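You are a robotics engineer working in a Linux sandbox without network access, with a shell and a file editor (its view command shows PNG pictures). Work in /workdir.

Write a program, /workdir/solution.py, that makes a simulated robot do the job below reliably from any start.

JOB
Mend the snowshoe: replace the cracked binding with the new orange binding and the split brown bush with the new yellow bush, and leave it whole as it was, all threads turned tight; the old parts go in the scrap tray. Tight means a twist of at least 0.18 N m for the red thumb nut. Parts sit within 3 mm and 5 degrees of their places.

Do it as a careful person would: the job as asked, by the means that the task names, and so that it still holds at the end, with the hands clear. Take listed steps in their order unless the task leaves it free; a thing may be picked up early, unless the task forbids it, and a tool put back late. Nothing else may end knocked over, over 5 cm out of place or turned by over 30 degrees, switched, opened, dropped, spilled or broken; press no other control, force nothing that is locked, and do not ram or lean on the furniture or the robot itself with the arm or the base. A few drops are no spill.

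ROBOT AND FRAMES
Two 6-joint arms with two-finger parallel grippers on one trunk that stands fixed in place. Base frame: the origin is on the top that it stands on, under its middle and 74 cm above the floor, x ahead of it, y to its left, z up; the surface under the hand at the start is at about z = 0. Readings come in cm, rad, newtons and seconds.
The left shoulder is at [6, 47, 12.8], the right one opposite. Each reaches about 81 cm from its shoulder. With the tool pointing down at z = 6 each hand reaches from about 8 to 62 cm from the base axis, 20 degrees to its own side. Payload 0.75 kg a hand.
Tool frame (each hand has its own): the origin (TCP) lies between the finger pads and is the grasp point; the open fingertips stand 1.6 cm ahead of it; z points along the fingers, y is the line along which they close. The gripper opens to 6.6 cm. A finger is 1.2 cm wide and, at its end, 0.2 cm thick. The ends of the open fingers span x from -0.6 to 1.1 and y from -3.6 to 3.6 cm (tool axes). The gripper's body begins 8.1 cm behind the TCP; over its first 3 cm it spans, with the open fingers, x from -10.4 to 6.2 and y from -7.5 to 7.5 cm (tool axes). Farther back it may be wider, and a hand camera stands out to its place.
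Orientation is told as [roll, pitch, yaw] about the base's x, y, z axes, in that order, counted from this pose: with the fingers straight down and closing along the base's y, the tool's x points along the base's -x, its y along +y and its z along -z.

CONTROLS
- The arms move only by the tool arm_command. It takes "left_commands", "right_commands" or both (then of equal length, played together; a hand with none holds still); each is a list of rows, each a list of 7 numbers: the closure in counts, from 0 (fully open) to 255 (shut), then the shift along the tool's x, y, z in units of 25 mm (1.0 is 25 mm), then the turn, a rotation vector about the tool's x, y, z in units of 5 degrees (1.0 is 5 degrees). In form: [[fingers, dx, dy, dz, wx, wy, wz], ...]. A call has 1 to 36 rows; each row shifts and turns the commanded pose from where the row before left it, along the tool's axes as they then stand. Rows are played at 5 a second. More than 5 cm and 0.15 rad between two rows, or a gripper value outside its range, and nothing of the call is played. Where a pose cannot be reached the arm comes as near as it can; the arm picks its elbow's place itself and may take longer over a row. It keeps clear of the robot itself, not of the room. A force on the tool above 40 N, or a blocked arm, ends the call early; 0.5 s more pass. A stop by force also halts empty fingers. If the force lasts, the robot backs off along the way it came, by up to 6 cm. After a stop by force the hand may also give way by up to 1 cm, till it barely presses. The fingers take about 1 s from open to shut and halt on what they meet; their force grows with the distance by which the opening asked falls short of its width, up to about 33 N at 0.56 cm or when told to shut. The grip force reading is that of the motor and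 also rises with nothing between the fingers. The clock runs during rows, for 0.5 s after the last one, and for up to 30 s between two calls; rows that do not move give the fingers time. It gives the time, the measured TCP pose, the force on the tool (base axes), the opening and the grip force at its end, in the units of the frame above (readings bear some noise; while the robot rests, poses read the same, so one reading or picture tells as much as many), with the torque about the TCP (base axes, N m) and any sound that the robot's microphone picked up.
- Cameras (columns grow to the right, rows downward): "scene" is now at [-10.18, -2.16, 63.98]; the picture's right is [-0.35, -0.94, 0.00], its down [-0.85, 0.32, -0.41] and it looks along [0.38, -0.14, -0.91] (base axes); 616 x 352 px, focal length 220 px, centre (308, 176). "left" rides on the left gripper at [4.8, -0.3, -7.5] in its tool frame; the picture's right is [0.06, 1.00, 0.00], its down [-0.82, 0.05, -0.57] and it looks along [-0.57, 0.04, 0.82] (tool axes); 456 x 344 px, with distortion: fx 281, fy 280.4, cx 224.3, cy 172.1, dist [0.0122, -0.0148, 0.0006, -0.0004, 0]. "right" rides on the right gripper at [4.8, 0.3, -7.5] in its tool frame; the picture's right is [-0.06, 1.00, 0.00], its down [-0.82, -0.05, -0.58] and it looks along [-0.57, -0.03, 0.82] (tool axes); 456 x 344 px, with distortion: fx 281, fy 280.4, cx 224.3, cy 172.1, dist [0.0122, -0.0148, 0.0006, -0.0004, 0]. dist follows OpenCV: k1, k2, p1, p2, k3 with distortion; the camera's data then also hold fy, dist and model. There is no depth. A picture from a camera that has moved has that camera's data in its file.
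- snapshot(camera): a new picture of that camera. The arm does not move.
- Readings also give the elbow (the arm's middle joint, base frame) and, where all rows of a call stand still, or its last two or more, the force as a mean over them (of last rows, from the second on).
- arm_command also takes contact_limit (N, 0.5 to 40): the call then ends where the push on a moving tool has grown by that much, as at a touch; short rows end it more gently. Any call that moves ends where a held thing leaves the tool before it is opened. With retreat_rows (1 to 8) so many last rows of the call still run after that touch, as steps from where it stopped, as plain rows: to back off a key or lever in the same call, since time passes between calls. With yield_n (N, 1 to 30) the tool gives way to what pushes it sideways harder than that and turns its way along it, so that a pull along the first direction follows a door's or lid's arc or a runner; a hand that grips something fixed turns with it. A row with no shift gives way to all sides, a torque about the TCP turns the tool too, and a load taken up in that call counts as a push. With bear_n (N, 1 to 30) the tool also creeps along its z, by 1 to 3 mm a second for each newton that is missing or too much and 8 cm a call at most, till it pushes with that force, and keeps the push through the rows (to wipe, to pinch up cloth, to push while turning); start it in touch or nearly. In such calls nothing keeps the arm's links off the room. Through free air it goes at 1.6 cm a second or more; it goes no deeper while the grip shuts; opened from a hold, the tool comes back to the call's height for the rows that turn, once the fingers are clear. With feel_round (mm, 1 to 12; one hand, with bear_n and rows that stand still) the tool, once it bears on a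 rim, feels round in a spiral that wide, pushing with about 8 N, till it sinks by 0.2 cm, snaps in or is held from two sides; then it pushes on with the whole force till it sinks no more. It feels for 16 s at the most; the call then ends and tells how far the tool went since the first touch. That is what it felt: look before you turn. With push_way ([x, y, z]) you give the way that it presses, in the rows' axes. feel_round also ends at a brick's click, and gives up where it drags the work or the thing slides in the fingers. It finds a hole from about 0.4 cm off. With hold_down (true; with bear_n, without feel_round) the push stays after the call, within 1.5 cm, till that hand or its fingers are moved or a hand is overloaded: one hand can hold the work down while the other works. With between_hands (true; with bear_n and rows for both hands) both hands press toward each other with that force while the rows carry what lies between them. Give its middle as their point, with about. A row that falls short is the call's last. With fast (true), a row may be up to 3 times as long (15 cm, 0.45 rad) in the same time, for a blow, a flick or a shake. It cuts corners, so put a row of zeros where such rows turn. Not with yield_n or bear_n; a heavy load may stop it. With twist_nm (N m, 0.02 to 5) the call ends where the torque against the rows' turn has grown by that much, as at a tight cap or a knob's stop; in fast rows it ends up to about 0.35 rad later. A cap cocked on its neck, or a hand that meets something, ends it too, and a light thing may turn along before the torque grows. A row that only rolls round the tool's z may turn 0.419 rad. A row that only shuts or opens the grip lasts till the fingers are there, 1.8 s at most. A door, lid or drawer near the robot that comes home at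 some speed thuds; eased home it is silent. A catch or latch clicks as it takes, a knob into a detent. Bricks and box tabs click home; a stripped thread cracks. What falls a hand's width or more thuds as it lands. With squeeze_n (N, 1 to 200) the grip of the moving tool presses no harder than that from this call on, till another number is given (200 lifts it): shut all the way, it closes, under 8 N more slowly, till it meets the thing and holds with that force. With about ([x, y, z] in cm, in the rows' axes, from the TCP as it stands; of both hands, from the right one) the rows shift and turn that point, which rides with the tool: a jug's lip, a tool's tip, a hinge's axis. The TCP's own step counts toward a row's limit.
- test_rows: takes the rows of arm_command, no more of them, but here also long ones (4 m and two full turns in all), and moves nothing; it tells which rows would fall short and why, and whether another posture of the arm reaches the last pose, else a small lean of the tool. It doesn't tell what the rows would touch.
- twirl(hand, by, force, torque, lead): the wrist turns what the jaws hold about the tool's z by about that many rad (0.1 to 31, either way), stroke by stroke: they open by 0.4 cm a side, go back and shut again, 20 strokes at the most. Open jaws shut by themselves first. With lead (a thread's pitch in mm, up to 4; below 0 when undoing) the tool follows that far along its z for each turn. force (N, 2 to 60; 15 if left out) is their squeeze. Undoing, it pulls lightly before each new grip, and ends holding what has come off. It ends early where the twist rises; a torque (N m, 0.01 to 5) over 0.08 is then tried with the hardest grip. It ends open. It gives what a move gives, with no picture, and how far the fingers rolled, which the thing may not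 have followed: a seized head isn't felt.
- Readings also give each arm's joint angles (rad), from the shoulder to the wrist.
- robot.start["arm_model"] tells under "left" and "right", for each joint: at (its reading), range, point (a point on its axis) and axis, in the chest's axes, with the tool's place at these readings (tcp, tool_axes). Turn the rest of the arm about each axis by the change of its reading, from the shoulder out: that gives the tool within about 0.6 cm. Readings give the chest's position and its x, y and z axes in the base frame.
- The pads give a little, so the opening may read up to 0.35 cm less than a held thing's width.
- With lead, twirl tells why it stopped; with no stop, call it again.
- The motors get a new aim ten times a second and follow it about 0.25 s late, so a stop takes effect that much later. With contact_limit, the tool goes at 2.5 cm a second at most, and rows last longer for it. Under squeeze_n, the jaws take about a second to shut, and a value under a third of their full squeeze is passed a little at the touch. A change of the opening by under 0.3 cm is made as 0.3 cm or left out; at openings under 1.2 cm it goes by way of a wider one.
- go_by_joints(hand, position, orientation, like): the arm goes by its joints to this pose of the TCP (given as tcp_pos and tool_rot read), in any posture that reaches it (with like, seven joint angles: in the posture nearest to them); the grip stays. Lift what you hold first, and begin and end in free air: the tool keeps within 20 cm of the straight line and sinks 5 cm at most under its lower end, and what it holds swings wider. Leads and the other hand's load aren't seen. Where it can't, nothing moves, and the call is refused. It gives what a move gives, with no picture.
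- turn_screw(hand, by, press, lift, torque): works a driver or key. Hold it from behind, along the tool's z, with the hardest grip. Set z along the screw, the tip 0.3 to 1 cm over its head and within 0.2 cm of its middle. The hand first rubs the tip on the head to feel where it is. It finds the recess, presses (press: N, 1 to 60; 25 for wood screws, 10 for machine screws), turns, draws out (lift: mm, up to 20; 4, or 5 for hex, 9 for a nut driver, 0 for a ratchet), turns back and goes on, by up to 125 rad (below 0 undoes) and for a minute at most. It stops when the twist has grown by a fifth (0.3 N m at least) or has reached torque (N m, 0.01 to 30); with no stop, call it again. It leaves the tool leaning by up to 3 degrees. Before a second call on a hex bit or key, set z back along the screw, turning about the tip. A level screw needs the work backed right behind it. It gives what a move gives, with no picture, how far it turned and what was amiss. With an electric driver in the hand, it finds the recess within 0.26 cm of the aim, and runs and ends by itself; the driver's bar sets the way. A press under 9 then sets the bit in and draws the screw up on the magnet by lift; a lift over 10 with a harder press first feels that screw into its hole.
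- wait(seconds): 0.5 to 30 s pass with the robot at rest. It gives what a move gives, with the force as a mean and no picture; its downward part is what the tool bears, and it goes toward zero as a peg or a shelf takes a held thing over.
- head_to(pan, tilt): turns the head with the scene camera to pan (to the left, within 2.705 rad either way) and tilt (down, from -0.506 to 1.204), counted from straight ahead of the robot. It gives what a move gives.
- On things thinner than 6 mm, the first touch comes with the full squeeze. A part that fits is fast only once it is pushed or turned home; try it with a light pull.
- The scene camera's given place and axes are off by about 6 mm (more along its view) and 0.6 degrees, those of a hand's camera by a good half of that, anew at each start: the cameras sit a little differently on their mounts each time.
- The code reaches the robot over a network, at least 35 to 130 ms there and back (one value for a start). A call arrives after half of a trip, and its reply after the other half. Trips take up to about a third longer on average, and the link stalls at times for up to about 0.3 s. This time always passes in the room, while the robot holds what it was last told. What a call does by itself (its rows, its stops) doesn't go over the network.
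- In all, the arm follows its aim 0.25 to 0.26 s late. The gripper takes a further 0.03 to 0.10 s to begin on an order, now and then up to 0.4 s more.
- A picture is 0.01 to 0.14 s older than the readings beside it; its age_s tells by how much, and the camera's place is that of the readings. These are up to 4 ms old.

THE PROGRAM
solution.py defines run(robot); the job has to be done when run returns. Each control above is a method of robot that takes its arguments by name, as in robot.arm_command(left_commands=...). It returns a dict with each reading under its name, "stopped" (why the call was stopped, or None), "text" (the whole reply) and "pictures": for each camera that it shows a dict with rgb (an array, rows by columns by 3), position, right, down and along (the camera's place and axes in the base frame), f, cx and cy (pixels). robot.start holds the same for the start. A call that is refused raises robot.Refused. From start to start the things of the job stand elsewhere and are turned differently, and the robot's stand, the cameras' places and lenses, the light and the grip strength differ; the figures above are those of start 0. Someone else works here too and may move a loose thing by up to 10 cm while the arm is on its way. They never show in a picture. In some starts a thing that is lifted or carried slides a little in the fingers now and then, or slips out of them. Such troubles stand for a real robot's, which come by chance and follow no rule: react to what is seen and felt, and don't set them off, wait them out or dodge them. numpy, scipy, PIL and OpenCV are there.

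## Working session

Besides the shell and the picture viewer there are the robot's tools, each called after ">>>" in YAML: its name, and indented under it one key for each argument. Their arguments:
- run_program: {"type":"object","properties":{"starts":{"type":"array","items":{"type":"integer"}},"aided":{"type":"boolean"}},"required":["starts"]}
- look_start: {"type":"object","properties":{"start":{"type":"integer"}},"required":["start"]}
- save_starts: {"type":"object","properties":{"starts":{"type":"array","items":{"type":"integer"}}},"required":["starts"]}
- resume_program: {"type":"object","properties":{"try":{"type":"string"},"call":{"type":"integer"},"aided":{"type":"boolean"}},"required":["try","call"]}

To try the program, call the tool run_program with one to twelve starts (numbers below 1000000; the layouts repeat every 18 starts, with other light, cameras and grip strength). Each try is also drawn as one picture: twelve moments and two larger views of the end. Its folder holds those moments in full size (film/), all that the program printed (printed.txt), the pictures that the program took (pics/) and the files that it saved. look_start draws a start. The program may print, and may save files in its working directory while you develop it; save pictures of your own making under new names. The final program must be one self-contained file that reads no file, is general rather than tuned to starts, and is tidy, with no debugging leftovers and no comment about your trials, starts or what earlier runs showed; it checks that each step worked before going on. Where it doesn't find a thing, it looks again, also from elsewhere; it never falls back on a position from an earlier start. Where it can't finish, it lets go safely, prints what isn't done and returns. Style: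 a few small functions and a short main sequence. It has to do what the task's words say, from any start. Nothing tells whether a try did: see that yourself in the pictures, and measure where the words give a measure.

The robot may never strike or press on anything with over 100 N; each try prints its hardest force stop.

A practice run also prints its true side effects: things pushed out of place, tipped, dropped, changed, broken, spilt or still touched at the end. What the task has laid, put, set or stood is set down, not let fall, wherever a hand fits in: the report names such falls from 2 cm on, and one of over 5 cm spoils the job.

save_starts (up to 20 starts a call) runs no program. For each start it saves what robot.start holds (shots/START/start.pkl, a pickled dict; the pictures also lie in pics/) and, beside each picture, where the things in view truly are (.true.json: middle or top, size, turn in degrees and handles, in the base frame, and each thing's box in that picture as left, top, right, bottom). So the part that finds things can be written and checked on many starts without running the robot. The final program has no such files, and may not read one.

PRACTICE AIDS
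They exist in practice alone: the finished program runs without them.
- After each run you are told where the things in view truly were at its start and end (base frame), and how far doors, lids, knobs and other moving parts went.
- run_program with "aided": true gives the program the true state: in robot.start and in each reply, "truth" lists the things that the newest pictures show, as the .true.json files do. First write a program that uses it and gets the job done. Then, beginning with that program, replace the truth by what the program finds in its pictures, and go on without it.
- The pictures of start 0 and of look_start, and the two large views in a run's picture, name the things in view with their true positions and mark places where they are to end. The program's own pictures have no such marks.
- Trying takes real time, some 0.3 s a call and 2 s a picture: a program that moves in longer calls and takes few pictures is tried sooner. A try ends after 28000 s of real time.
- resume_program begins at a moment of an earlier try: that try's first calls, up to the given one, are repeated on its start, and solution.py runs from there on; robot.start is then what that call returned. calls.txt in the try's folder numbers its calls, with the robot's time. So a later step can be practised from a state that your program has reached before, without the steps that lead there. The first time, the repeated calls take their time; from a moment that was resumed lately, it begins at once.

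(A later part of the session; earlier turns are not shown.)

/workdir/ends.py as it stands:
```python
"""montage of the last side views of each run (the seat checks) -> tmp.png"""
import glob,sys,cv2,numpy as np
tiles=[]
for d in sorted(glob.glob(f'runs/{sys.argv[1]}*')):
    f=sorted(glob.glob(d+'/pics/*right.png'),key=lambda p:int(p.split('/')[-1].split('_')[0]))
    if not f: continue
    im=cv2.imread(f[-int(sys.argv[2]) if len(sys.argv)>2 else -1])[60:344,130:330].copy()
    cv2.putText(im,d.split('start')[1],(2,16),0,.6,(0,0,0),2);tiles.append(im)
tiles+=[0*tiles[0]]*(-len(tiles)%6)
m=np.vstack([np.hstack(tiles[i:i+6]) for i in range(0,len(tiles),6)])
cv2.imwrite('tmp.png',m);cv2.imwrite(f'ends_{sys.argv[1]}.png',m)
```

```bash
cd /workdir; python3 ends.py 054; python3 - <<'EOF'
import glob,cv2,numpy as np
f=sorted(glob.glob('runs/054_start278/pics/*left.png'),key=lambda p:int(p.split('/')[-1].split('_')[0]))[-16:]
print([p.split('/')[-1] for p in f])
t=[]
for p in f[:12]:
    im=cv2.resize(cv2.imread(p),None,fx=.7,fy=.7);cv2.putText(im,p.split('/')[-1].split('_')[0],(2,16),0,.6,(255,255,255),2);t.append(im)
cv2.imwrite('a.png',np.vstack([np.hstack(t[i:i+4]) for i in(0,4,8)]))
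EOF
sed -n 245,322p runs/054_start278/calls.txt | tr '\n' ';' | sed 's/ s arm_command/a/g; s/ s snapshot/S/g'
```

```text
['000_left.png', '027_left.png', '030_left.png', '033_left.png', '037_left.png', '040_left.png', '042_left.png', '276_left.png', '278_left.png', '282_left.png', '297_left.png']
245 461.7a;246 462.5a;247 464.9a;248 468.7a;249 472.8a;250 475.4a;251 477.6a;252 478.4a;253 479.6a;254 482.1a;255 485.3a;256 486.3a;257 486.4S;258 489.2a;259 493.4a;260 494.6a;261 494.7S;262 496.8a;263 497.9a;264 499.5a;265 499.6S;266 501.6a;267 503.1a;268 503.9a;269 505.1a;270 508.1a;271 510.6a;272 512.0a;273 515.5a;274 516.5a;275 516.6S;276 518.2a;277 518.3S;278 521.3a;279 522.5a;280 524.4a;281 524.5S;282 525.3a;283 527.1a;284 530.0a;285 531.0a;286 531.1S;287 534.1a;288 535.4a;289 537.2a;290 537.3S;291 538.2a;292 539.8a;293 542.6a;294 543.8a;295 543.9S;296 547.0a;297 548.0a;298 549.6a;299 549.7S;300 550.6a;301 552.2a;302 555.0a;303 556.2a;304 556.4S;305 559.4a;306 560.4a;307 562.1a;308 562.2S;309 563.1a;310 564.7a;311 567.5a;312 568.8a;313 568.9S;314 571.9a;315 573.1a;316 574.7a;317 574.9S;318 576.1a;319 577.5a;320 578.4a;321 580.0a;322 585.6a;Traceback (most recent call last):
  File "<stdin>", line 7, in <module>
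    return _nx.concatenate(arrs, 0, dtype=dtype, casting=casting)
           ~~~~~~~~~~~~~~~^^^^^^^^^^^^^^^^^^^^^^^^^^^^^^^^^^^^^^^
ValueError: all the input array dimensions except for the concatenation axis must match exactly, but along dimension 1, the array at index 0 has size 1276 and the array at index 2 has size 957
```

View /workdir/tmp.png

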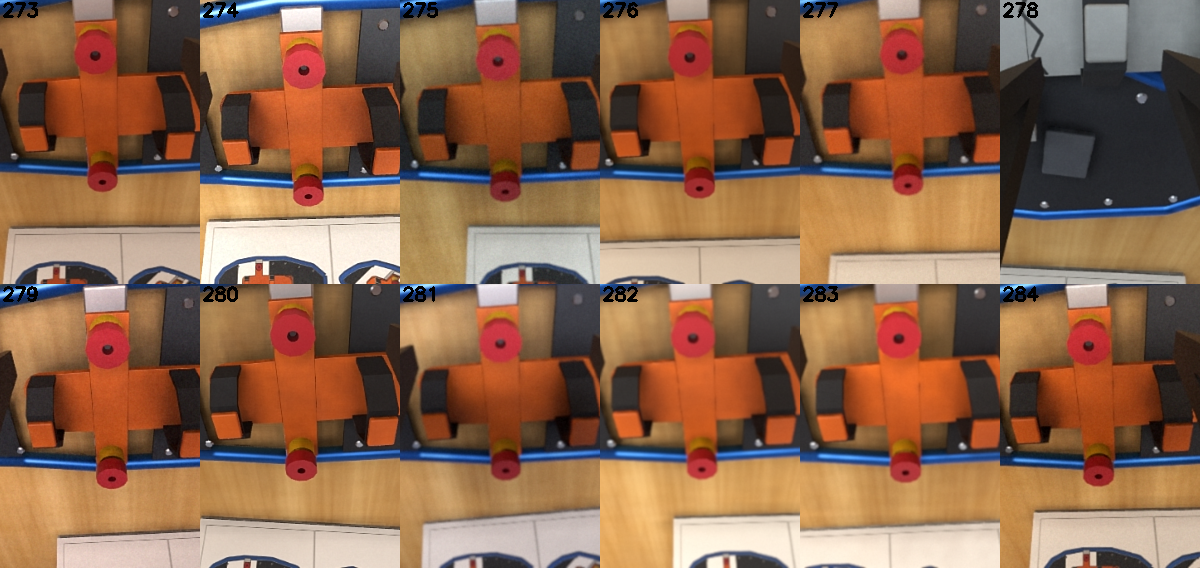

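View /workdir/a.png

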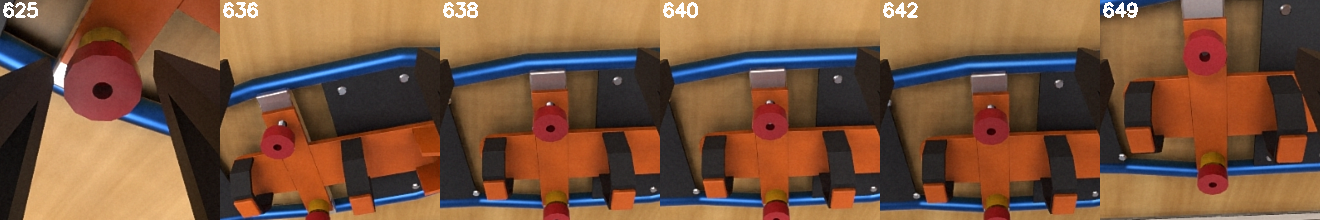

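```bash
cd /workdir && mkdir -p keep && cp -r runs/054_start278/pics keep/278 && python3 - <<'EOF'
import glob,cv2,numpy as np
f=sorted(glob.glob('runs/054_start278/pics/*right.png'),key=lambda p:int(p.split('/')[-1].split('_')[0]))[-13:]
t=[]
for p in f[:6]:
    im=cv2.imread(p);cv2.putText(im,p.split('/')[-1].split('_')[0],(2,16),0,.6,(255,255,255),2);t.append(im)
cv2.imwrite('a.png',np.vstack([np.hstack(t[i:i+3]) for i in(0,3)]))
EOF
```

```text
(no output)
```

View /workdir/a.png

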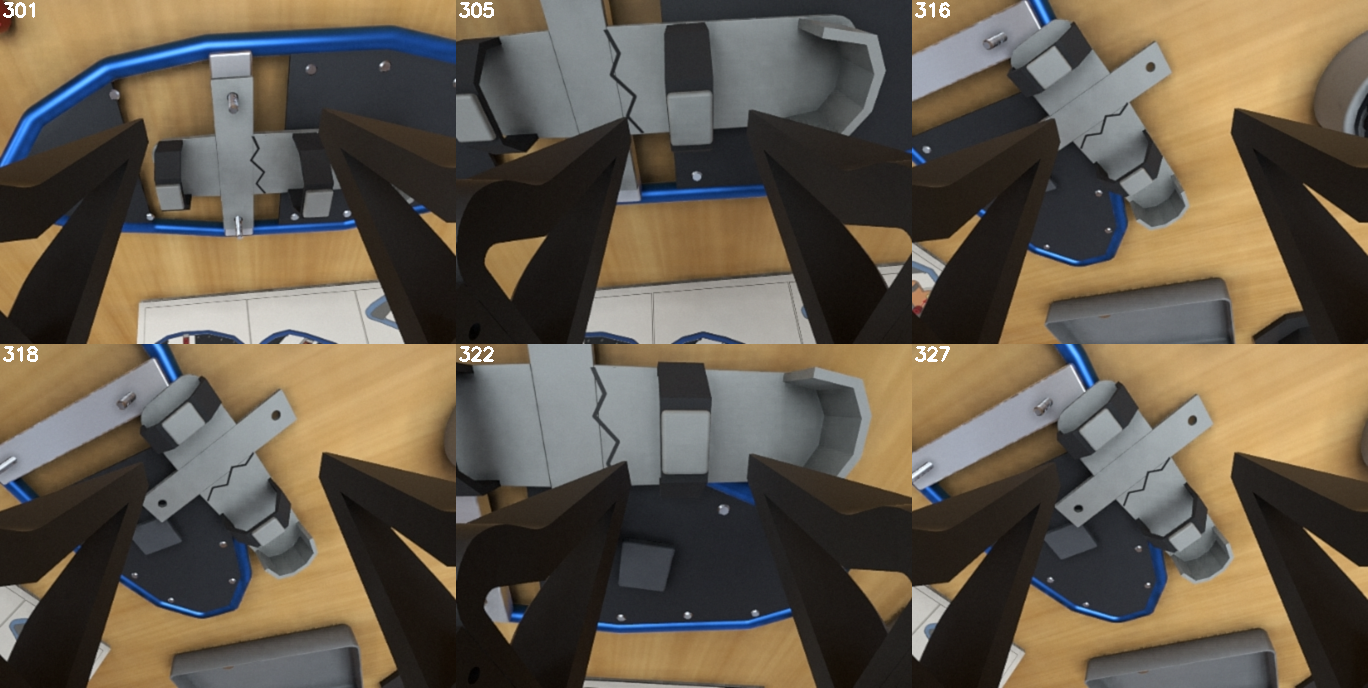

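```bash
cd /workdir && for r in 024 025 026 027 028 029 030; do for d in runs/${r}_*; do echo "$d $(tail -1 $d/solution.py | cut -c17-80) :: $(tail -1 $d/printed.txt | cut -c1-110)"; done; done; grep -h "slipped out" runs/0[2-5]*/printed.txt | sort | uniq -c; for f in $(grep -l "slipped out" runs/0[2-5]*/printed.txt); do d=$(dirname $f); grep -q inject=\'[lc] $d/solution.py || echo $d $(grep "slipped out" $f | head -2); done
```

```text
runs/024_start16 3,6): robot.snapshot(camera='right') :: 523.2 [37.45, -9.6, 14.41] -8.5 0.0 16.6 None [([37.3, -11.3, 4.7], 0), ([37.3, -10.2, 2.5], 0)]
runs/025_*  :: 
runs/026_*  :: 
runs/027_*  :: 
runs/028_start112 dev.go(robot,inject='lift') :: FAILED 368 703.7 Trouble('the snowshoe is not to be found') 0@0 1@39 2@212 3@284 4@353
runs/028_start115 dev.go(robot,inject='lift') :: While clearing the hands: row 1 steps farther than a row can; nothing moved.
runs/028_start121 dev.go(robot,inject='lift') :: FAILED 489 879.5 Missed('the jaws did not shut on the new bush') 0@0 1@65 2@239 3@326 4@379 5@426
runs/028_start131 dev.go(robot,inject='lift') :: done 789 1416.7 0@0 1@67 2@257 3@345 4@398 5@462 6@547 7@783
runs/028_start136 dev.go(robot,inject='lift') :: done 774 1440.0 0@0 1@39 2@242 3@331 4@385 5@434 6@521 7@748
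runs/028_start137 dev.go(robot,inject='lift') :: done 756 1354.2 0@0 1@43 2@222 3@314 4@369 5@417 6@504 7@750
runs/029_start136 dev.go(robot,first=4,last=4,source='028_start136',extra=extra) :: FAILED 420 802.7 Missed('the snowshoe is not under the hand')
runs/030_start136 dev.go(robot,first=4,last=4,source='028_start136',extra=extra) :: done 448 866.8
     14 Trying again: the cracked binding slipped out.
      9 Trying again: the new bush slipped out.
     18 Trying again: the nut slipped out.
      7 Trying again: the orange binding slipped out.
      9 Trying again: the sound bush slipped out.
      6 Trying again: the split bush slipped out.
runs/023_start16 Trying again: the cracked binding slipped out.
runs/033_start210 Trying again: the cracked binding slipped out.
runs/034_start214 Trying again: the cracked binding slipped out.
runs/037_start226 Trying again: the cracked binding slipped out.
runs/037_start231 Trying again: the cracked binding slipped out.
runs/041_start242 Trying again: the cracked binding slipped out.
runs/043_start222 Trying again: the orange binding slipped out.
runs/043_start245 Trying again: the cracked binding slipped out.
runs/043_start249 Trying again: the orange binding slipped out.
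runs/044_start222 Trying again: the new bush slipped out. Trying again: the new bush slipped out.
runs/054_start278 Trying again: the cracked binding slipped out.tail: cannot open 'runs/025_*/solution.py' for reading: No such file or directory
tail: cannot open 'runs/025_*/printed.txt' for reading: No such file or directory
tail: cannot open 'runs/026_*/solution.py' for reading: No such file or directory
tail: cannot open 'runs/026_*/printed.txt' for reading: No such file or directory
tail: cannot open 'runs/027_*/solution.py' for reading: No such file or directory
tail: cannot open 'runs/027_*/printed.txt' for reading: No such file or directory
```

```bash
cd /workdir && ls && cmp solution.py solution_054.py && echo same && wc -l solution.py core.py vision.py job.py
```

```text
__pycache__
a.png
a1.py
a2.py
a3.py
a4.py
a5.py
a6.py
an.py
an20.py
an21.py
audit.py
bed.py
bias.py
bj.py
bj2.py
bj3.py
bj4.py
bj5.py
bj6.py
bo.py
bu.py
bu2.py
build.py
by.py
cal17.pkl
cal_geo.pkl
cast.py
checktest.py
closetest.py
core.py
core_v1.py
core_v2.py
core_v3.py
core_v4.py
core_v5.py
core_v6.py
ct.py
cup.py
cup2.py
cup3.py
dev.py
devtools.py
e5.py
ed.py
ends.py
ends_046.png
ends_054.png
events.py
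exp.py
expo.py
f1.py
f2.py
f3.py
f4.py
f5.py
fac.py
ft.py
g1.py
g2.py
g3.py
g4.py
geo.py
geo2.py
geo3.py
integ.py
job.py
job_v1.py
job_v2.py
job_v3.py
job_v4.py
job_v5.py
job_v6.py
jolt.py
keep
last.sh
lg.sh
lv.py
montage.py
mz.py
nh.py
oc.py
oc2.py
p1.py
p2.py
pics
plot.py
probe.py
raw.py
rep.py
rolls.py
runs
seat.py
seq.py
shares.py
shoetest.py
shoetest2.py
shoetest3.py
shots
show.py
solution.py
solution_033.py
solution_045.py
solution_046.py
solution_054.py
st.py
start0
stress.py
stub.sh
summ.py
sysid.py
t1.py
t10.py
t2.py
t3.py
t4.py
t5.py
t6.py
t7.py
t8.py
t9.py
tmp.png
tq.py
tq2.py
track.py
tw.py
v
vision.py
vision_v2.py
vision_v3.py
vision_v4.py
vision_v5.py
vision_v6.py
vt.py
same
 1148 solution.py
  186 core.py
  276 vision.py
  679 job.py
 2289 total
```

```bash
cd /workdir && cat job.py
```

```text
import contextlib
import itertools
from vision import *

# ---------------------------------------------------------------- moving about

HOVER = 11.                 # height of the TCP between places
REACH = 56.                 # how far from its shoulder a hand works upright
BERTH = 17.                 # how far from its shoulder and from the head's post a hand stays when it looks
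ROLL = 2.9                  # how far the wrist rolls either way
OPEN, AJAR, SHUT = 80, 115, 255
STUDS, STUD_TIP = (-5.8, 5.8), 4.7
THREAD = .58                # how far above its seat a nut rests on the start of its thread
PIN = .6                    # how far under the deck the hand aims that pins the snowshoe
PAD = .3                    # how far the middle of the finger pads lies beside the TCP
SKEW = .23                  # how far the sound bush is turned when it goes back on
TIGHT = .38                 # N m at the wrist, of which its own friction takes a little
BODY = spread(mirrored([[8.3, -7.5], [8.3, 7.5]]), 1.)[0] + [2.1, 0]   # the gripper's body, from above
TIPS = np.array([[0, 3], [0, -3]])                                     # and its open fingers


class Trouble(Exception):
    pass


class Missed(Trouble):
    """A step has not worked, but is worth another try."""


class Bench:
    def __init__(self, robot):
        def binding(name, colour):
            return Thing(name, [(part, colour) for part in (SOLE, HEEL_CUP, BUCKLE)], grip=(0, 5.2, 6), width=1.7)

        def bush(name, colour):
            return Thing(name, ring(1.1, 0, 1.2, .35, colour), width=2.05, squeeze=10)
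        self.robot = robot
        self.arms = self.left, self.right = Arm(robot, 'left'), Arm(robot, 'right')
        self.left.other, self.right.other = self.right, self.left
        self.shoe, self.tray = Thing('snowshoe', SHOE, grip=(0, 0, 2.6), width=2.75), Thing('scrap tray', TRAY)
        self.binding, self.cracked = binding('orange binding', 'orange'), binding('cracked binding', 'pale grey')
        self.new_bush, self.old_bush = bush('new bush', 'yellow'), bush('sound bush', 'yellow')
        self.split_bush = bush('split bush', 'brown')
        self.nuts = [Thing('nut', NUT, width=2.35) for _ in STUDS]
        self.things = [self.shoe, self.tray, self.binding, self.cracked,
                       self.new_bush, self.old_bush, self.split_bush, *self.nuts]
        self.seats = {self.binding: (0, 0, 2), self.cracked: (0, 0, 2),
                      **{nut: (x, 0, 3.7) for nut, x in zip(self.nuts, STUDS)}}
        self.mounted = {self.cracked, *self.nuts}
        self.home = np.zeros(6)                             # where the snowshoe belongs
        self.heights = {nut: [] for nut in self.nuts}       # how each nut has risen on its thread

    def seat(self, part):
        return np.r_[self.shoe.at(*self.seats[part]), self.shoe.pose[3:]]


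def at(spot, z):
    return np.r_[spot[:2], z]


def raised(pose, by):
    return pose + [0, 0, by, 0, 0, 0]


def span(a, b):
    return np.linalg.norm(a[..., :2] - b[..., :2], axis=-1)


def azimuth(arm, spot):
    return np.arctan2(spot[1] - arm.shoulder[1], spot[0] - arm.shoulder[0])


def look(arm):
    return View(arm.robot.snapshot(camera=arm.side)['pictures'][arm.side], arm)


def fly(arm, pos, rot):
    """Rises clear of the bench and goes over to a place, staying clear."""
    height = max(HOVER, 7.5 + (arm.load.grip[2] if arm.load else 0))
    for _ in range(4):
        here, axes = arm.pose
        clear = here[2] > height - 1 or arm.move(at(here, height), axes, .7 if arm.load else 1.5)
        check_load(arm)
        if clear and arm.move(at(pos, max(pos[2], height)), rot):
            return check_load(arm)
    raise Missed(f'the {arm.side} hand is held up on its way')


def withdraw(arm):
    fly(arm, arm.shoulder + [28, 0, 12], facing(0))


def check_load(arm):
    """Keeps track of the held thing, and notices when it has slipped out."""
    thing = arm.load
    if thing:
        thing.pose = arm.load_pose()
        if arm.gap < thing.width - .7:
            thing.pose[2:5], arm.load = 0, None
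            raise Missed(f'the {thing.name} slipped out')


def room(bench, points, *but):
    """How far points are from everything that stands on the table."""
    free = np.ones((400, 400), np.uint8)
    for thing in bench.things:
        if thing not in but and thing.pose.any():
            plan = thing.plan @ turn(UP * thing.pose[5])[:2, :2].T + thing.pose[:2]
            cv2.fillConvexPoly(free, cv2.convexHull(np.int32(2 * plan + 200.5)), 0)
    cv2.circle(free, (200, 200), 10, 0, -1)
    cells = np.int32(2 * points + 200.5)
    return cv2.distanceTransform(free, cv2.DIST_L2, 5)[cells[..., 1], cells[..., 0]] / 2


def free_place(bench, thing, near, needs):
    """A place on the table near a spot, with room round the thing, where each (arm, point of it) is in reach."""
    yaw = bench.shoe.pose[5]
    axes = turn(UP * yaw)[:2, :2]
    spots = near[:2] + np.mgrid[-15:8:.5, -20:20:.5].reshape(2, -1).T
    score = np.minimum(room(bench, spots[:, None] + thing.plan[::4] @ axes.T, thing, *bench.mounted).min(1), 4)
    score -= .15 * span(spots, near)
    for arm, point in needs:
        stretch = span(spots + axes @ point[:2], arm.shoulder)
        score -= 99 * ((stretch < 22) | (stretch > REACH - 2))
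    if score.max() < -9:
        raise Trouble(f'there is no room for the {thing.name}')
    return np.r_[spots[score.argmax()], 0, 0, 0, yaw]


# ---------------------------------------------------------------- finding things

def survey(bench, *things):
    """Looks for things with the head's camera, both arms being out of the way."""
    for arm in bench.arms:
        withdraw(arm)
    bench.robot.head_to(pan=0, tilt=1.1)
    view = View(bench.robot.snapshot(camera='scene')['pictures']['scene'])
    regions = {bench.shoe: (35, 0, 25, .5), bench.tray: (35, 25, 30, 1.6)}
    for thing in things:
        x, y, reach, swing = regions.get(thing, (33, -28, 35, np.pi))
        thing.pose = np.array([x, y, 0, 0, 0, 0.])
        sight(bench, thing, view, reach, swing)


def sight(bench, thing, view, reach, swing):
    """Moves the thing to where a view shows it, if it does; its look-alikes are left out."""
    for other in bench.things:
        if other is not thing and other.shape[0][1] == thing.shape[0][1] and other.round and other.pose.any():
            cv2.fillConvexPoly(view.free, np.int32(view.project(np.c_[circle(2), np.full(31, .6)], other.pose)), 0)
    before = thing.pose.copy()
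    seen = search(thing, view, reach, swing * (not thing.round)) > (.6 if thing.round else .3)
    if seen and view.arm and thing.round:
        on_something = thing.pose[2] > 1 or room(bench, thing.pose[:2], thing) < 1
        seen = fit(thing, view, [1, 1, 1 if on_something else .2, 0, 0, 0]) > .2
    elif seen and view.arm:
        seen = fit_either_way(thing, view, [1, 1, .2, 0, 0, .1]) > .2
    if not seen:
        thing.pose = before
    return seen


def peer(bench, arm, thing, back, height, side=0., swing=1.):
    """Looks for a loose thing round its supposed place, from one viewpoint; gives the view if it shows there."""
    middle = thing.middle()
    yaw = azimuth(arm, middle) + side
    x, y = middle[:2] - min(span(middle, arm.shoulder) - BERTH, back) * np.array([np.cos(yaw), np.sin(yaw)])
    with contextlib.suppress(Missed):
        fly(arm, [max(x, BERTH - abs(y)), y, height], facing(yaw))
    if arm.closure:
        arm.jaws(0)
    view = look(arm)
    if thing.round and sight(bench, thing, view, 2.5, 0) or sight(bench, thing, view, 14, swing):
        return view


def sweep(bench, arm, thing):
    """Looks over all the table in a hand's reach, till the thing shows."""
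    for radius, yaw in itertools.product((30, 50), np.array([1.2, .75, .3]) * -np.sign(arm.shoulder[1])):
        thing.pose[:3] = at(arm.shoulder + radius * np.array([np.cos(yaw), np.sin(yaw), 0]), 0)
        if peer(bench, arm, thing, 14, 22, swing=np.pi):
            return


def find(bench, arm, thing):
    """Looks for a loose thing where it was, then with the head, then all over, till two looks agree; gives the last."""
    if thing in bench.seats and span(thing.pose, bench.seat(thing)) < 2:
        thing.pose[2] = bench.seats[thing][2]
    for guess in (lambda: None, lambda: survey(bench, thing), lambda: sweep(bench, arm, thing)):
        guess()
        for viewpoint in ((7, 15), (7, 15), (10, 22, .7), (10, 22, -.7), (7, 15)):
            before = thing.middle()
            view = peer(bench, arm, thing, *viewpoint)
            if view and span(thing.middle(), before) < 2:
                return view
    raise Trouble(f'the {thing.name} is not to be found')


def follow_shoe(bench, view, least, reach=0):
    """Measures where the snowshoe is, if at least that share of its outline shows; tells whether it does."""
    probe = Thing(bench.shoe.name, SHOE, bench.shoe.pose)
    if reach:
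        search(probe, view, reach, .04 * reach)
    if fit(probe, view, [.5, .5, .03, 0, 0, .03 if reach else .01], 1.) < least:
        return False
    probe.pose[2] = 0
    if span(probe.pose, bench.shoe.pose) > 3:       # someone else has given it a new place
        bench.home = bench.home + probe.pose - bench.shoe.pose
    bench.shoe.pose = probe.pose
    for part in bench.mounted:
        part.pose = bench.seat(part)
    return True


def sight_shoe(bench, arm, farther=0.):
    """Looks at the snowshoe from beside its studs, till two looks agree; gives the last."""
    shoe = bench.shoe
    for back, height, reach in ((8, 13, 1), (8, 13, 12), (8, 13, 4), (10, 22, 14), (8, 13, 4)):
        fly(arm, shoe.at(-back - farther, 0, height), facing(shoe.pose[5]))
        if arm.closure:
            arm.jaws(0)
        view, before = look(arm), shoe.pose
        if follow_shoe(bench, view, .17, reach) and span(shoe.pose, before) < 1.5:
            return view
    raise Trouble('the snowshoe is not to be found')


def is_seated(bench, part):
    """Looks from the side whether a bush or a nut sits on its stud."""
    if span(part.pose, bench.seat(part)) > 2:
        return False
    view = sight_shoe(bench, bench.right, (STUDS[1] - bench.seats[part][0]) / 2)
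    seat, is_nut = bench.seat(part), part in bench.nuts
    probe = Thing(part.name, NUT if is_nut else BUSH_WALL, raised(seat, THREAD / 2 * is_nut))
    if fit(probe, view, [.2, .2, .3 * is_nut, 0, 0, 0]) > .25 and span(probe.pose, seat) < .4:
        bench.mounted.add(part)
    else:
        bench.mounted.discard(part)
    return part in bench.mounted


def calibrate(bench):
    """Each hand looks at the snowshoe from several sides and so learns where it truly is; tells if all agrees."""
    sights = {bench.right: [(-3, 0, 20, 0, 0), (0, 8, 15, -1.4, 0), (-10, -10, 15, .8, -.45), (0, -7, 14, 1.6, 0),
                            (8, 0, 14, 3.1, 0), (-2, 0, 11, 0, 0), (-8, 0, 12, .4, 0)],
              bench.left: [(-3, 20, 20, 0, 0), (0, 24, 13, -1.6, 0), (0, 14, 14, 1.5, 0), (5, 18, 14, -3.1, 0),
                           (0, 16, 17, -1.57, -.3), (-8, 16, 11, -.8, 0)]}
    shoe, start, seen = bench.shoe, bench.shoe.pose.copy(), []
    for arm, places in sights.items():
        others = len(seen)
        for *point, yaw, pitch in places:
            fly(arm, shoe.at(*point), facing(yaw, pitch))
            view, probe = look(arm), Thing(shoe.name, SHOE, shoe.pose)
            search(probe, view, *((3, .1) if len(seen) > others else (6, .2)))
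            if fit(probe, view, [1, 1, 2, .06, .06, .05]) > .04:
                seen.append((view, edges(probe, view, 2)))
                scatter = adjust(bench.arms, shoe, start, seen)
        if len(seen) < others + 4 or scatter > 1:
            return False
        withdraw(arm)
    before = shoe.pose.copy()
    sight_shoe(bench, bench.right)
    return span(shoe.pose, before) < .5


# ---------------------------------------------------------------- handling parts

def grip_turn(bench, arm, thing):
    """The hand's turn on a thing: in the wrist's range, with room for the fingers, and clear of robot and wall."""
    turns = np.arange(12) * np.pi / 6 if thing.round else np.array([0, np.pi])
    yaws, spot = thing.pose[5] + turns, thing.at(*thing.grip)
    body, tips = (spot[:2] + part @ turn(np.outer(-yaws, UP))[:, :2, :2] for part in (BODY, TIPS))
    rolls = azimuth(arm, spot) - yaws
    score = (.1 if thing.round else .6) * np.cos(turns) - 99 * (np.cos(rolls) < np.cos(ROLL - .1))
    score -= max(span(spot, arm.shoulder) - REACH - 2.5, 0) * abs(np.sin(rolls))
    score += np.minimum(span(body, arm.shoulder).min(1), 10) + np.minimum(span(body, 0 * UP).min(1), 6)
    if thing.round and thing not in bench.mounted:
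        score += np.minimum(room(bench, tips, thing).min(1), 1.5) - .2 * np.maximum(body[..., 0].max(1), 50)
    return turns[score.argmax()]


def grasp(bench, arm, thing):
    """Finds a part, comes down round it, looks at it from close by and shuts the jaws on it."""
    loose = thing not in {bench.shoe, *bench.mounted}
    if loose:
        find(bench, arm, thing)
    else:
        sight_shoe(bench, arm)
    twist = grip_turn(bench, arm, thing)
    if thing.round:
        thing.pose[5], twist = thing.pose[5] + twist, 0

    def hand(above):
        rot = placed(thing.pose)[0] @ facing(twist)
        return thing.at(*thing.grip) + above * UP - PAD * rot[:, 0], rot
    fly(arm, *hand(3))
    arm.jaws(OPEN)
    arm.move(*hand(1.5), 1.2)
    share = fit(thing, look(arm), [.5, .5, .5 if loose else .05, 0, 0, .05 * (not thing.round)], 1.)
    if share < (.25 if thing.round else .025 if thing is bench.shoe else .16):
        raise Missed(f'the {thing.name} is not under the hand')
    arm.settle(*hand(0), .5)
    arm.relax()
    arm.jaws(SHUT, thing.squeeze if loose else 200)
    if abs(arm.gap - thing.width) > .35:
        arm.jaws(OPEN)
        thing.pose[5] += np.pi / 2 * thing.round
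        raise Missed(f'the jaws did not shut on the {thing.name}')
    arm.hold(thing)


def inspect(arm):
    """Measures how the held part sits in the fingers, and gives that view."""
    check_load(arm)
    thing, view = arm.load, look(arm)
    if fit(thing, view, [.2, .2, .15, .02, .02, .03 * (not thing.round)]) < (.3 if thing.round else .12):
        raise Missed(f'the {thing.name} sits askew in the fingers')
    arm.hold(thing)
    return view


def release(arm):
    arm.relax()
    arm.load = None
    arm.jaws(OPEN)


def set_down(arm, pose):
    """Lowers the held part till what is under it takes it over, and lets go."""
    thing = arm.load
    fly(arm, *arm.hand_for(pose))
    arm.move(*arm.hand_for(raised(pose, 1.2)), 1.2)
    check_load(arm)
    if thing.pose[2] > pose[2] + 2:
        raise Missed(f'something is in the way of the {thing.name}')
    for height in (-.4, -.8, -1.2):
        arm.move(*arm.hand_for(raised(pose, height)), .4, free=False)
        check_load(arm)
        if thing.pose[2] > pose[2] + height + .2:
            break
    release(arm)


def slip_on(bench, arm, rests):
    """Lowers the held part over its studs, till it rests that far above its seat, and lets go."""
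    thing = arm.load
    wiggle = np.outer([.5, 1, .5, 0, -.5, -1, -.5, 0], [0, 0, 0, 0, 0, .28 if thing.round else .025])

    def above_tip(nudge, height):
        seat = bench.seat(thing)
        return arm.hand_for(np.r_[seat[:2] + nudge, STUD_TIP + height, seat[3:]])
    fly(arm, *above_tip(0, 0))
    for nudge in [0, 0, *circle(.14, 5)]:
        arm.move(*above_tip(nudge, 1), 1)
        follow_shoe(bench, inspect(arm), .07)
        arm.settle(*above_tip(nudge, .3))
        arm.move(*above_tip(nudge, -.45 if thing.round else -.7), .2, free=False)
        arm.play(arm.aim + wiggle)
        inspect(arm)
        if max(thing.at(x, 0, 0)[2] for x in ([0] if thing.round else STUDS)) < STUD_TIP - .22:
            pose = raised(bench.seat(thing), rests)
            arm.move(*arm.hand_for(np.r_[thing.pose[:2], pose[2] - .25, pose[3:]]), .3, free=False)
            check_load(arm)
            if thing.pose[2] < pose[2] + .35:
                return release(arm)
    raise Missed(f'the {thing.name} does not go over the studs')


def persist(bench, arm, action):
    """Runs an action, and runs it again with an empty hand when a part was missed."""
    misses = []
    while len(misses) < 6:
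        try:
            if misses:
                print(f'Trying again: {misses[-1]}.')
                put_aside(bench, arm)
                arm.jaws(OPEN)
            return action()
        except Missed as miss:
            misses.append(miss)
    raise Trouble(misses[-1])


def put_aside(bench, arm):
    """Sets down what the hand holds, if anything, beside the snowshoe's toe."""
    if arm.load:
        set_down(arm, free_place(bench, arm.load, bench.shoe.at(-15, -10, 0), [(arm, arm.load.grip)]))


def take(bench, arm, thing):
    if thing in bench.nuts and is_seated(bench, thing):
        unscrew(bench, thing)
    else:
        grasp(bench, arm, thing)
    bench.mounted.discard(thing)


def shift(bench, arm, thing, pose):
    def action():
        take(bench, arm, thing)
        set_down(arm, pose)
    persist(bench, arm, action)


def park(bench, thing):
    def action():
        take(bench, bench.right, thing)
        put_aside(bench, bench.right)
    persist(bench, bench.right, action)


def scrap(bench, thing, place):
    """Lays a part in the tray. What the left hand cannot reach is first brought over by the right."""
    left, right, tray = bench.left, bench.right, bench.tray
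    if span(thing.at(*thing.grip), left.shoulder) > REACH:
        midway = free_place(bench, thing, np.array([15, -2]), [(arm, thing.grip) for arm in bench.arms])
        shift(bench, right, thing, midway)
    withdraw(right)
    covered = clutter(tray, find(bench, left, tray))
    for _ in range(3):
        tray.pose[5] = (tray.pose[5] + np.pi / 2) % np.pi - np.pi / 2
        shift(bench, left, thing, np.r_[at(tray.at(*place, 0), .4), 0, 0, tray.pose[5] - np.pi / 2])
        arrived = clutter(tray, find(bench, left, tray)) > covered + 1.5
        if arrived and all(abs((thing.middle() - tray.pose[:3]) @ placed(tray.pose)[0])[:2] < (12, 8)):
            return withdraw(left)
    raise Trouble(f'the {thing.name} does not stay in the tray')


def mount(bench, thing):
    """Puts a part on its studs, and checks that it lies there."""
    arm, rests = bench.right, THREAD * (thing in bench.nuts)

    def action():
        pin_shoe(bench)
        take(bench, arm, thing)
        if arm.pose[1][2, 2] > -.997:
            raise Missed(f'the {thing.name} was only reached at a slant')
        slip_on(bench, arm, rests)
        fly(arm, arm.pose[0] + 5 * UP, arm.pose[1])
        seen = fit(thing, look(arm), [.3, .3, .3, 0, 0, .03]) > .17
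        sight_shoe(bench, arm)
        if not seen or np.linalg.norm(thing.pose - raised(bench.seat(thing), rests)) > .65:
            raise Missed(f'the {thing.name} is not in its place')
    persist(bench, arm, action)
    bench.mounted.add(thing)


def pin_shoe(bench):
    """Has the snowshoe in the right hand's reach and view, with the left hand pinning its heel; gives that view."""
    shoe, left, right = bench.shoe, bench.left, bench.right
    needs = [(right, np.array([STUDS[1], 0, 0])), (right, bench.binding.grip)]
    for _ in range(5):
        if any(span(shoe.at(*point), arm.shoulder) > REACH + 1 for arm, point in needs):
            drag_shoe(bench, free_place(bench, shoe, shoe.pose, needs))
        spot, rot = shoe.at(0, 22, 2.85), facing(shoe.pose[5] + np.pi / 2)
        if np.linalg.norm(left.pose[0] - spot) > 1.5:
            fly(left, spot, rot)
            left.jaws(OPEN)
            if left.move(spot + UP, rot, 1.2):
                left.move(spot - PIN * UP, rot, .4, free=False)
        view = sight_shoe(bench, right)
        if np.linalg.norm(left.pose[0] - shoe.at(0, 22, 2.85)) < 1.5:
            return view
    raise Trouble('the snowshoe does not stay under the left hand')


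def drag_shoe(bench, pose):
    """The nearer hand slides the snowshoe by its binding, or else by its bare crossbar."""
    shoe = bench.shoe
    handle = next((part for part in (bench.cracked, bench.binding) if part in bench.mounted), shoe)
    ends = shoe.at(*handle.grip) + np.outer([0, 1], (pose - shoe.pose)[:3])
    arm = min(bench.arms, key=lambda arm: span(ends, arm.shoulder).max())

    def action():
        grasp(bench, arm, handle)
        home = bench.home
        arm.move(*arm.hand_for(raised(pose, handle.pose[2])), .6, free=False)
        shoe.pose = arm.load_pose() * [1, 1, 0, 0, 0, 1]
        release(arm)
        sight_shoe(bench, arm)
        bench.home = home
        if span(shoe.pose, pose) > 1 or abs(shoe.pose[5] - pose[5]) > .1:
            raise Missed('the snowshoe has not come along')
    withdraw(arm.other)
    persist(bench, arm, action)
    withdraw(arm)


# ---------------------------------------------------------------- turning nuts

def over_nut(arm, nut, roll):
    """The hand's pose round a nut on its stud, with the wrist rolled to where a stroke begins."""
    return nut.at(0, 0, 1.65), facing(azimuth(arm, nut.pose) - roll)


def straddle(bench, nut, roll):
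    arm = bench.right
    pin_shoe(bench)
    spot, rot = over_nut(arm, nut, roll)
    fly(arm, spot, rot)
    arm.jaws(OPEN)
    arm.move(spot + UP, rot, 1.2)
    arm.settle(spot, rot)


def nut_height(arm, nut, roll):
    """Opens the jaws, rolls the wrist and sees how high the nut sits."""
    arm.relax()
    arm.jaws(AJAR)
    if abs(arm.aim[5] - roll) > .2:
        arm.roll(roll)
    if fit(nut, look(arm), [.2, .2, .2, 0, 0, 0]) < .3:
        raise Missed('the nut is not between the fingers')
    return nut.pose[2]


def grip_nut(arm, nut):
    spot, rot = over_nut(arm, nut, arm.q[5] + arm.offset[5])
    if not arm.is_at(spot):
        arm.settle(spot, rot)
    arm.relax()
    arm.jaws(SHUT)
    if abs(arm.gap - nut.width) > .35:
        raise Missed('the jaws did not shut on the nut')


def stroke(bench, to, pace=.41, **options):
    """Turns the held nut; tells whether the stroke ran to its end. A stop also slackens the hand that pins."""
    whole = bench.right.roll(to, pace, **options)
    if not whole:
        bench.left.press(PIN)
    if bench.right.gap < 1.8:
        raise Missed('the nut slipped from the fingers')
    return whole


def unscrew(bench, nut):
    """Turns a nut off its thread, and ends holding it."""
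    arm, heights = bench.right, bench.heights[nut]
    straddle(bench, nut, ROLL)
    for _ in range(18):
        heights.append(nut_height(arm, nut, ROLL))
        grip_nut(arm, nut)
        if stroke(bench, -ROLL) and len(heights) >= 8 and heights[-1] > heights[0] + THREAD - .08:
            nut.pose[5] = azimuth(arm, nut.pose) + ROLL
            return arm.hold(nut)
    raise Trouble('a nut does not come undone')


def twist_home(bench, nut):
    """Turns a nut that has come down in small steps, while it stays between the pads; tells whether it got tight."""
    arm, twists = bench.right, [0, 0]
    if arm.q[5] > ROLL - 1.1:
        nut_height(arm, nut, 0)
        grip_nut(arm, nut)
    for _ in range(15):
        stroke(bench, arm.aim[5] + .07, rest=3)
        twists.append(arm.reply[arm.side + '_ft_torque'][2])
        if np.mean(twists[-3:]) >= TIGHT:
            return True
        if arm.gap < nut.width - .15:
            break
    return False


def screw_on(bench, nut):
    arm = bench.right
    if not is_seated(bench, nut):
        mount(bench, nut)
    del bench.heights[nut][1:]
    straddle(bench, nut, -ROLL)
    for _ in range(16):
        high = nut_height(arm, nut, -ROLL) > bench.seat(nut)[2] + .3
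        grip_nut(arm, nut)
        arm.press(.1)
        if not stroke(bench, ROLL, .41 if high else .2, twist_nm=.12) and twist_home(bench, nut):
            if nut_height(arm, nut, arm.aim[5]) > bench.seat(nut)[2] + .3:
                raise Missed('the nut jams before it is down')
            return
    raise Trouble('a nut does not come tight')


def fasten(bench, bush, nut):
    """Tightens a nut on its bush; a bush that has left its seat is first put on anew."""
    def action():
        if not is_seated(bench, bush):
            print(f'Trying again: the {bush.name} has left its seat.')
            if is_seated(bench, nut):
                park(bench, nut)
            mount(bench, bush)
        screw_on(bench, nut)
    persist(bench, bench.right, action)


# ---------------------------------------------------------------- the job

def get_bearings(bench):
    for _ in range(3):
        survey(bench, bench.shoe, bench.tray, bench.binding, bench.new_bush)
        if calibrate(bench):
            break
    else:
        raise Trouble('the hands do not see the snowshoe clearly')
    bench.home = bench.shoe.pose
    for thing in (bench.new_bush, bench.binding):
        find(bench, bench.right, thing)


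def take_off_nuts(bench):
    for nut in bench.nuts:
        park(bench, nut)


def take_off_bushes(bench):
    view, shoe = pin_shoe(bench), bench.shoe
    tops = np.array([view.project(np.c_[circle(.75) + [x, 0], np.full(31, 3.7)], shoe.pose) for x in STUDS])
    split, sound = (STUDS[i] for i in np.argsort(tint(sample(view.rgb, tops), 'yellow').mean(1)))
    for bush, x in ((bench.split_bush, split), (bench.new_bush, split), (bench.old_bush, sound)):
        bench.seats[bush] = (x, 0, 2.5)
    bench.mounted |= {bench.split_bush, bench.old_bush}
    park(bench, bench.old_bush)
    bench.old_bush.pose[5] += SKEW
    withdraw(bench.left)
    scrap(bench, bench.split_bush, (5.5, -6))


def scrap_cracked_binding(bench):
    scrap(bench, bench.cracked, (-3.5, 0))


def fit_new_binding(bench):
    mount(bench, bench.binding)


def fit_bushes(bench):
    for bush in (bench.new_bush, bench.old_bush):
        mount(bench, bush)


def fit_and_tighten_nuts(bench):
    undone = bushes = [bench.old_bush, bench.new_bush]
    for _ in range(3):
        for bush in undone:
            fasten(bench, bush, bench.nuts[STUDS.index(bench.seats[bush][0])])
        undone = [bush for bush in bushes if not is_seated(bench, bush)]
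        if not undone:
            return
    raise Trouble('a bush does not stay under its nut')


def put_shoe_back(bench):
    withdraw(bench.left)
    sight_shoe(bench, bench.right)
    if np.linalg.norm((bench.shoe.pose - bench.home) * [1, 1, 0, 0, 0, 12]) > 2.5:
        drag_shoe(bench, bench.home)


STEPS = [get_bearings, take_off_nuts, take_off_bushes, scrap_cracked_binding,
         fit_new_binding, fit_bushes, fit_and_tighten_nuts, put_shoe_back]


def clear_hands(bench):
    for arm in bench.arms:
        for action in (lambda: put_aside(bench, arm), lambda: arm.jaws(OPEN), lambda: withdraw(arm)):
            try:
                action()
            except (Trouble, bench.robot.Refused) as trouble:
                print(f'While clearing the hands: {trouble}.')


def run(robot):
    bench, steps = Bench(robot), list(STEPS)
    try:
        while steps:
            steps[0](bench)
            steps.pop(0)
        print('The snowshoe is mended.')
    except (Trouble, robot.Refused) as trouble:
        print(f'Stopped: {trouble}. Not done:', ', '.join(step.__name__.replace('_', ' ') for step in steps))
    clear_hands(bench)
```

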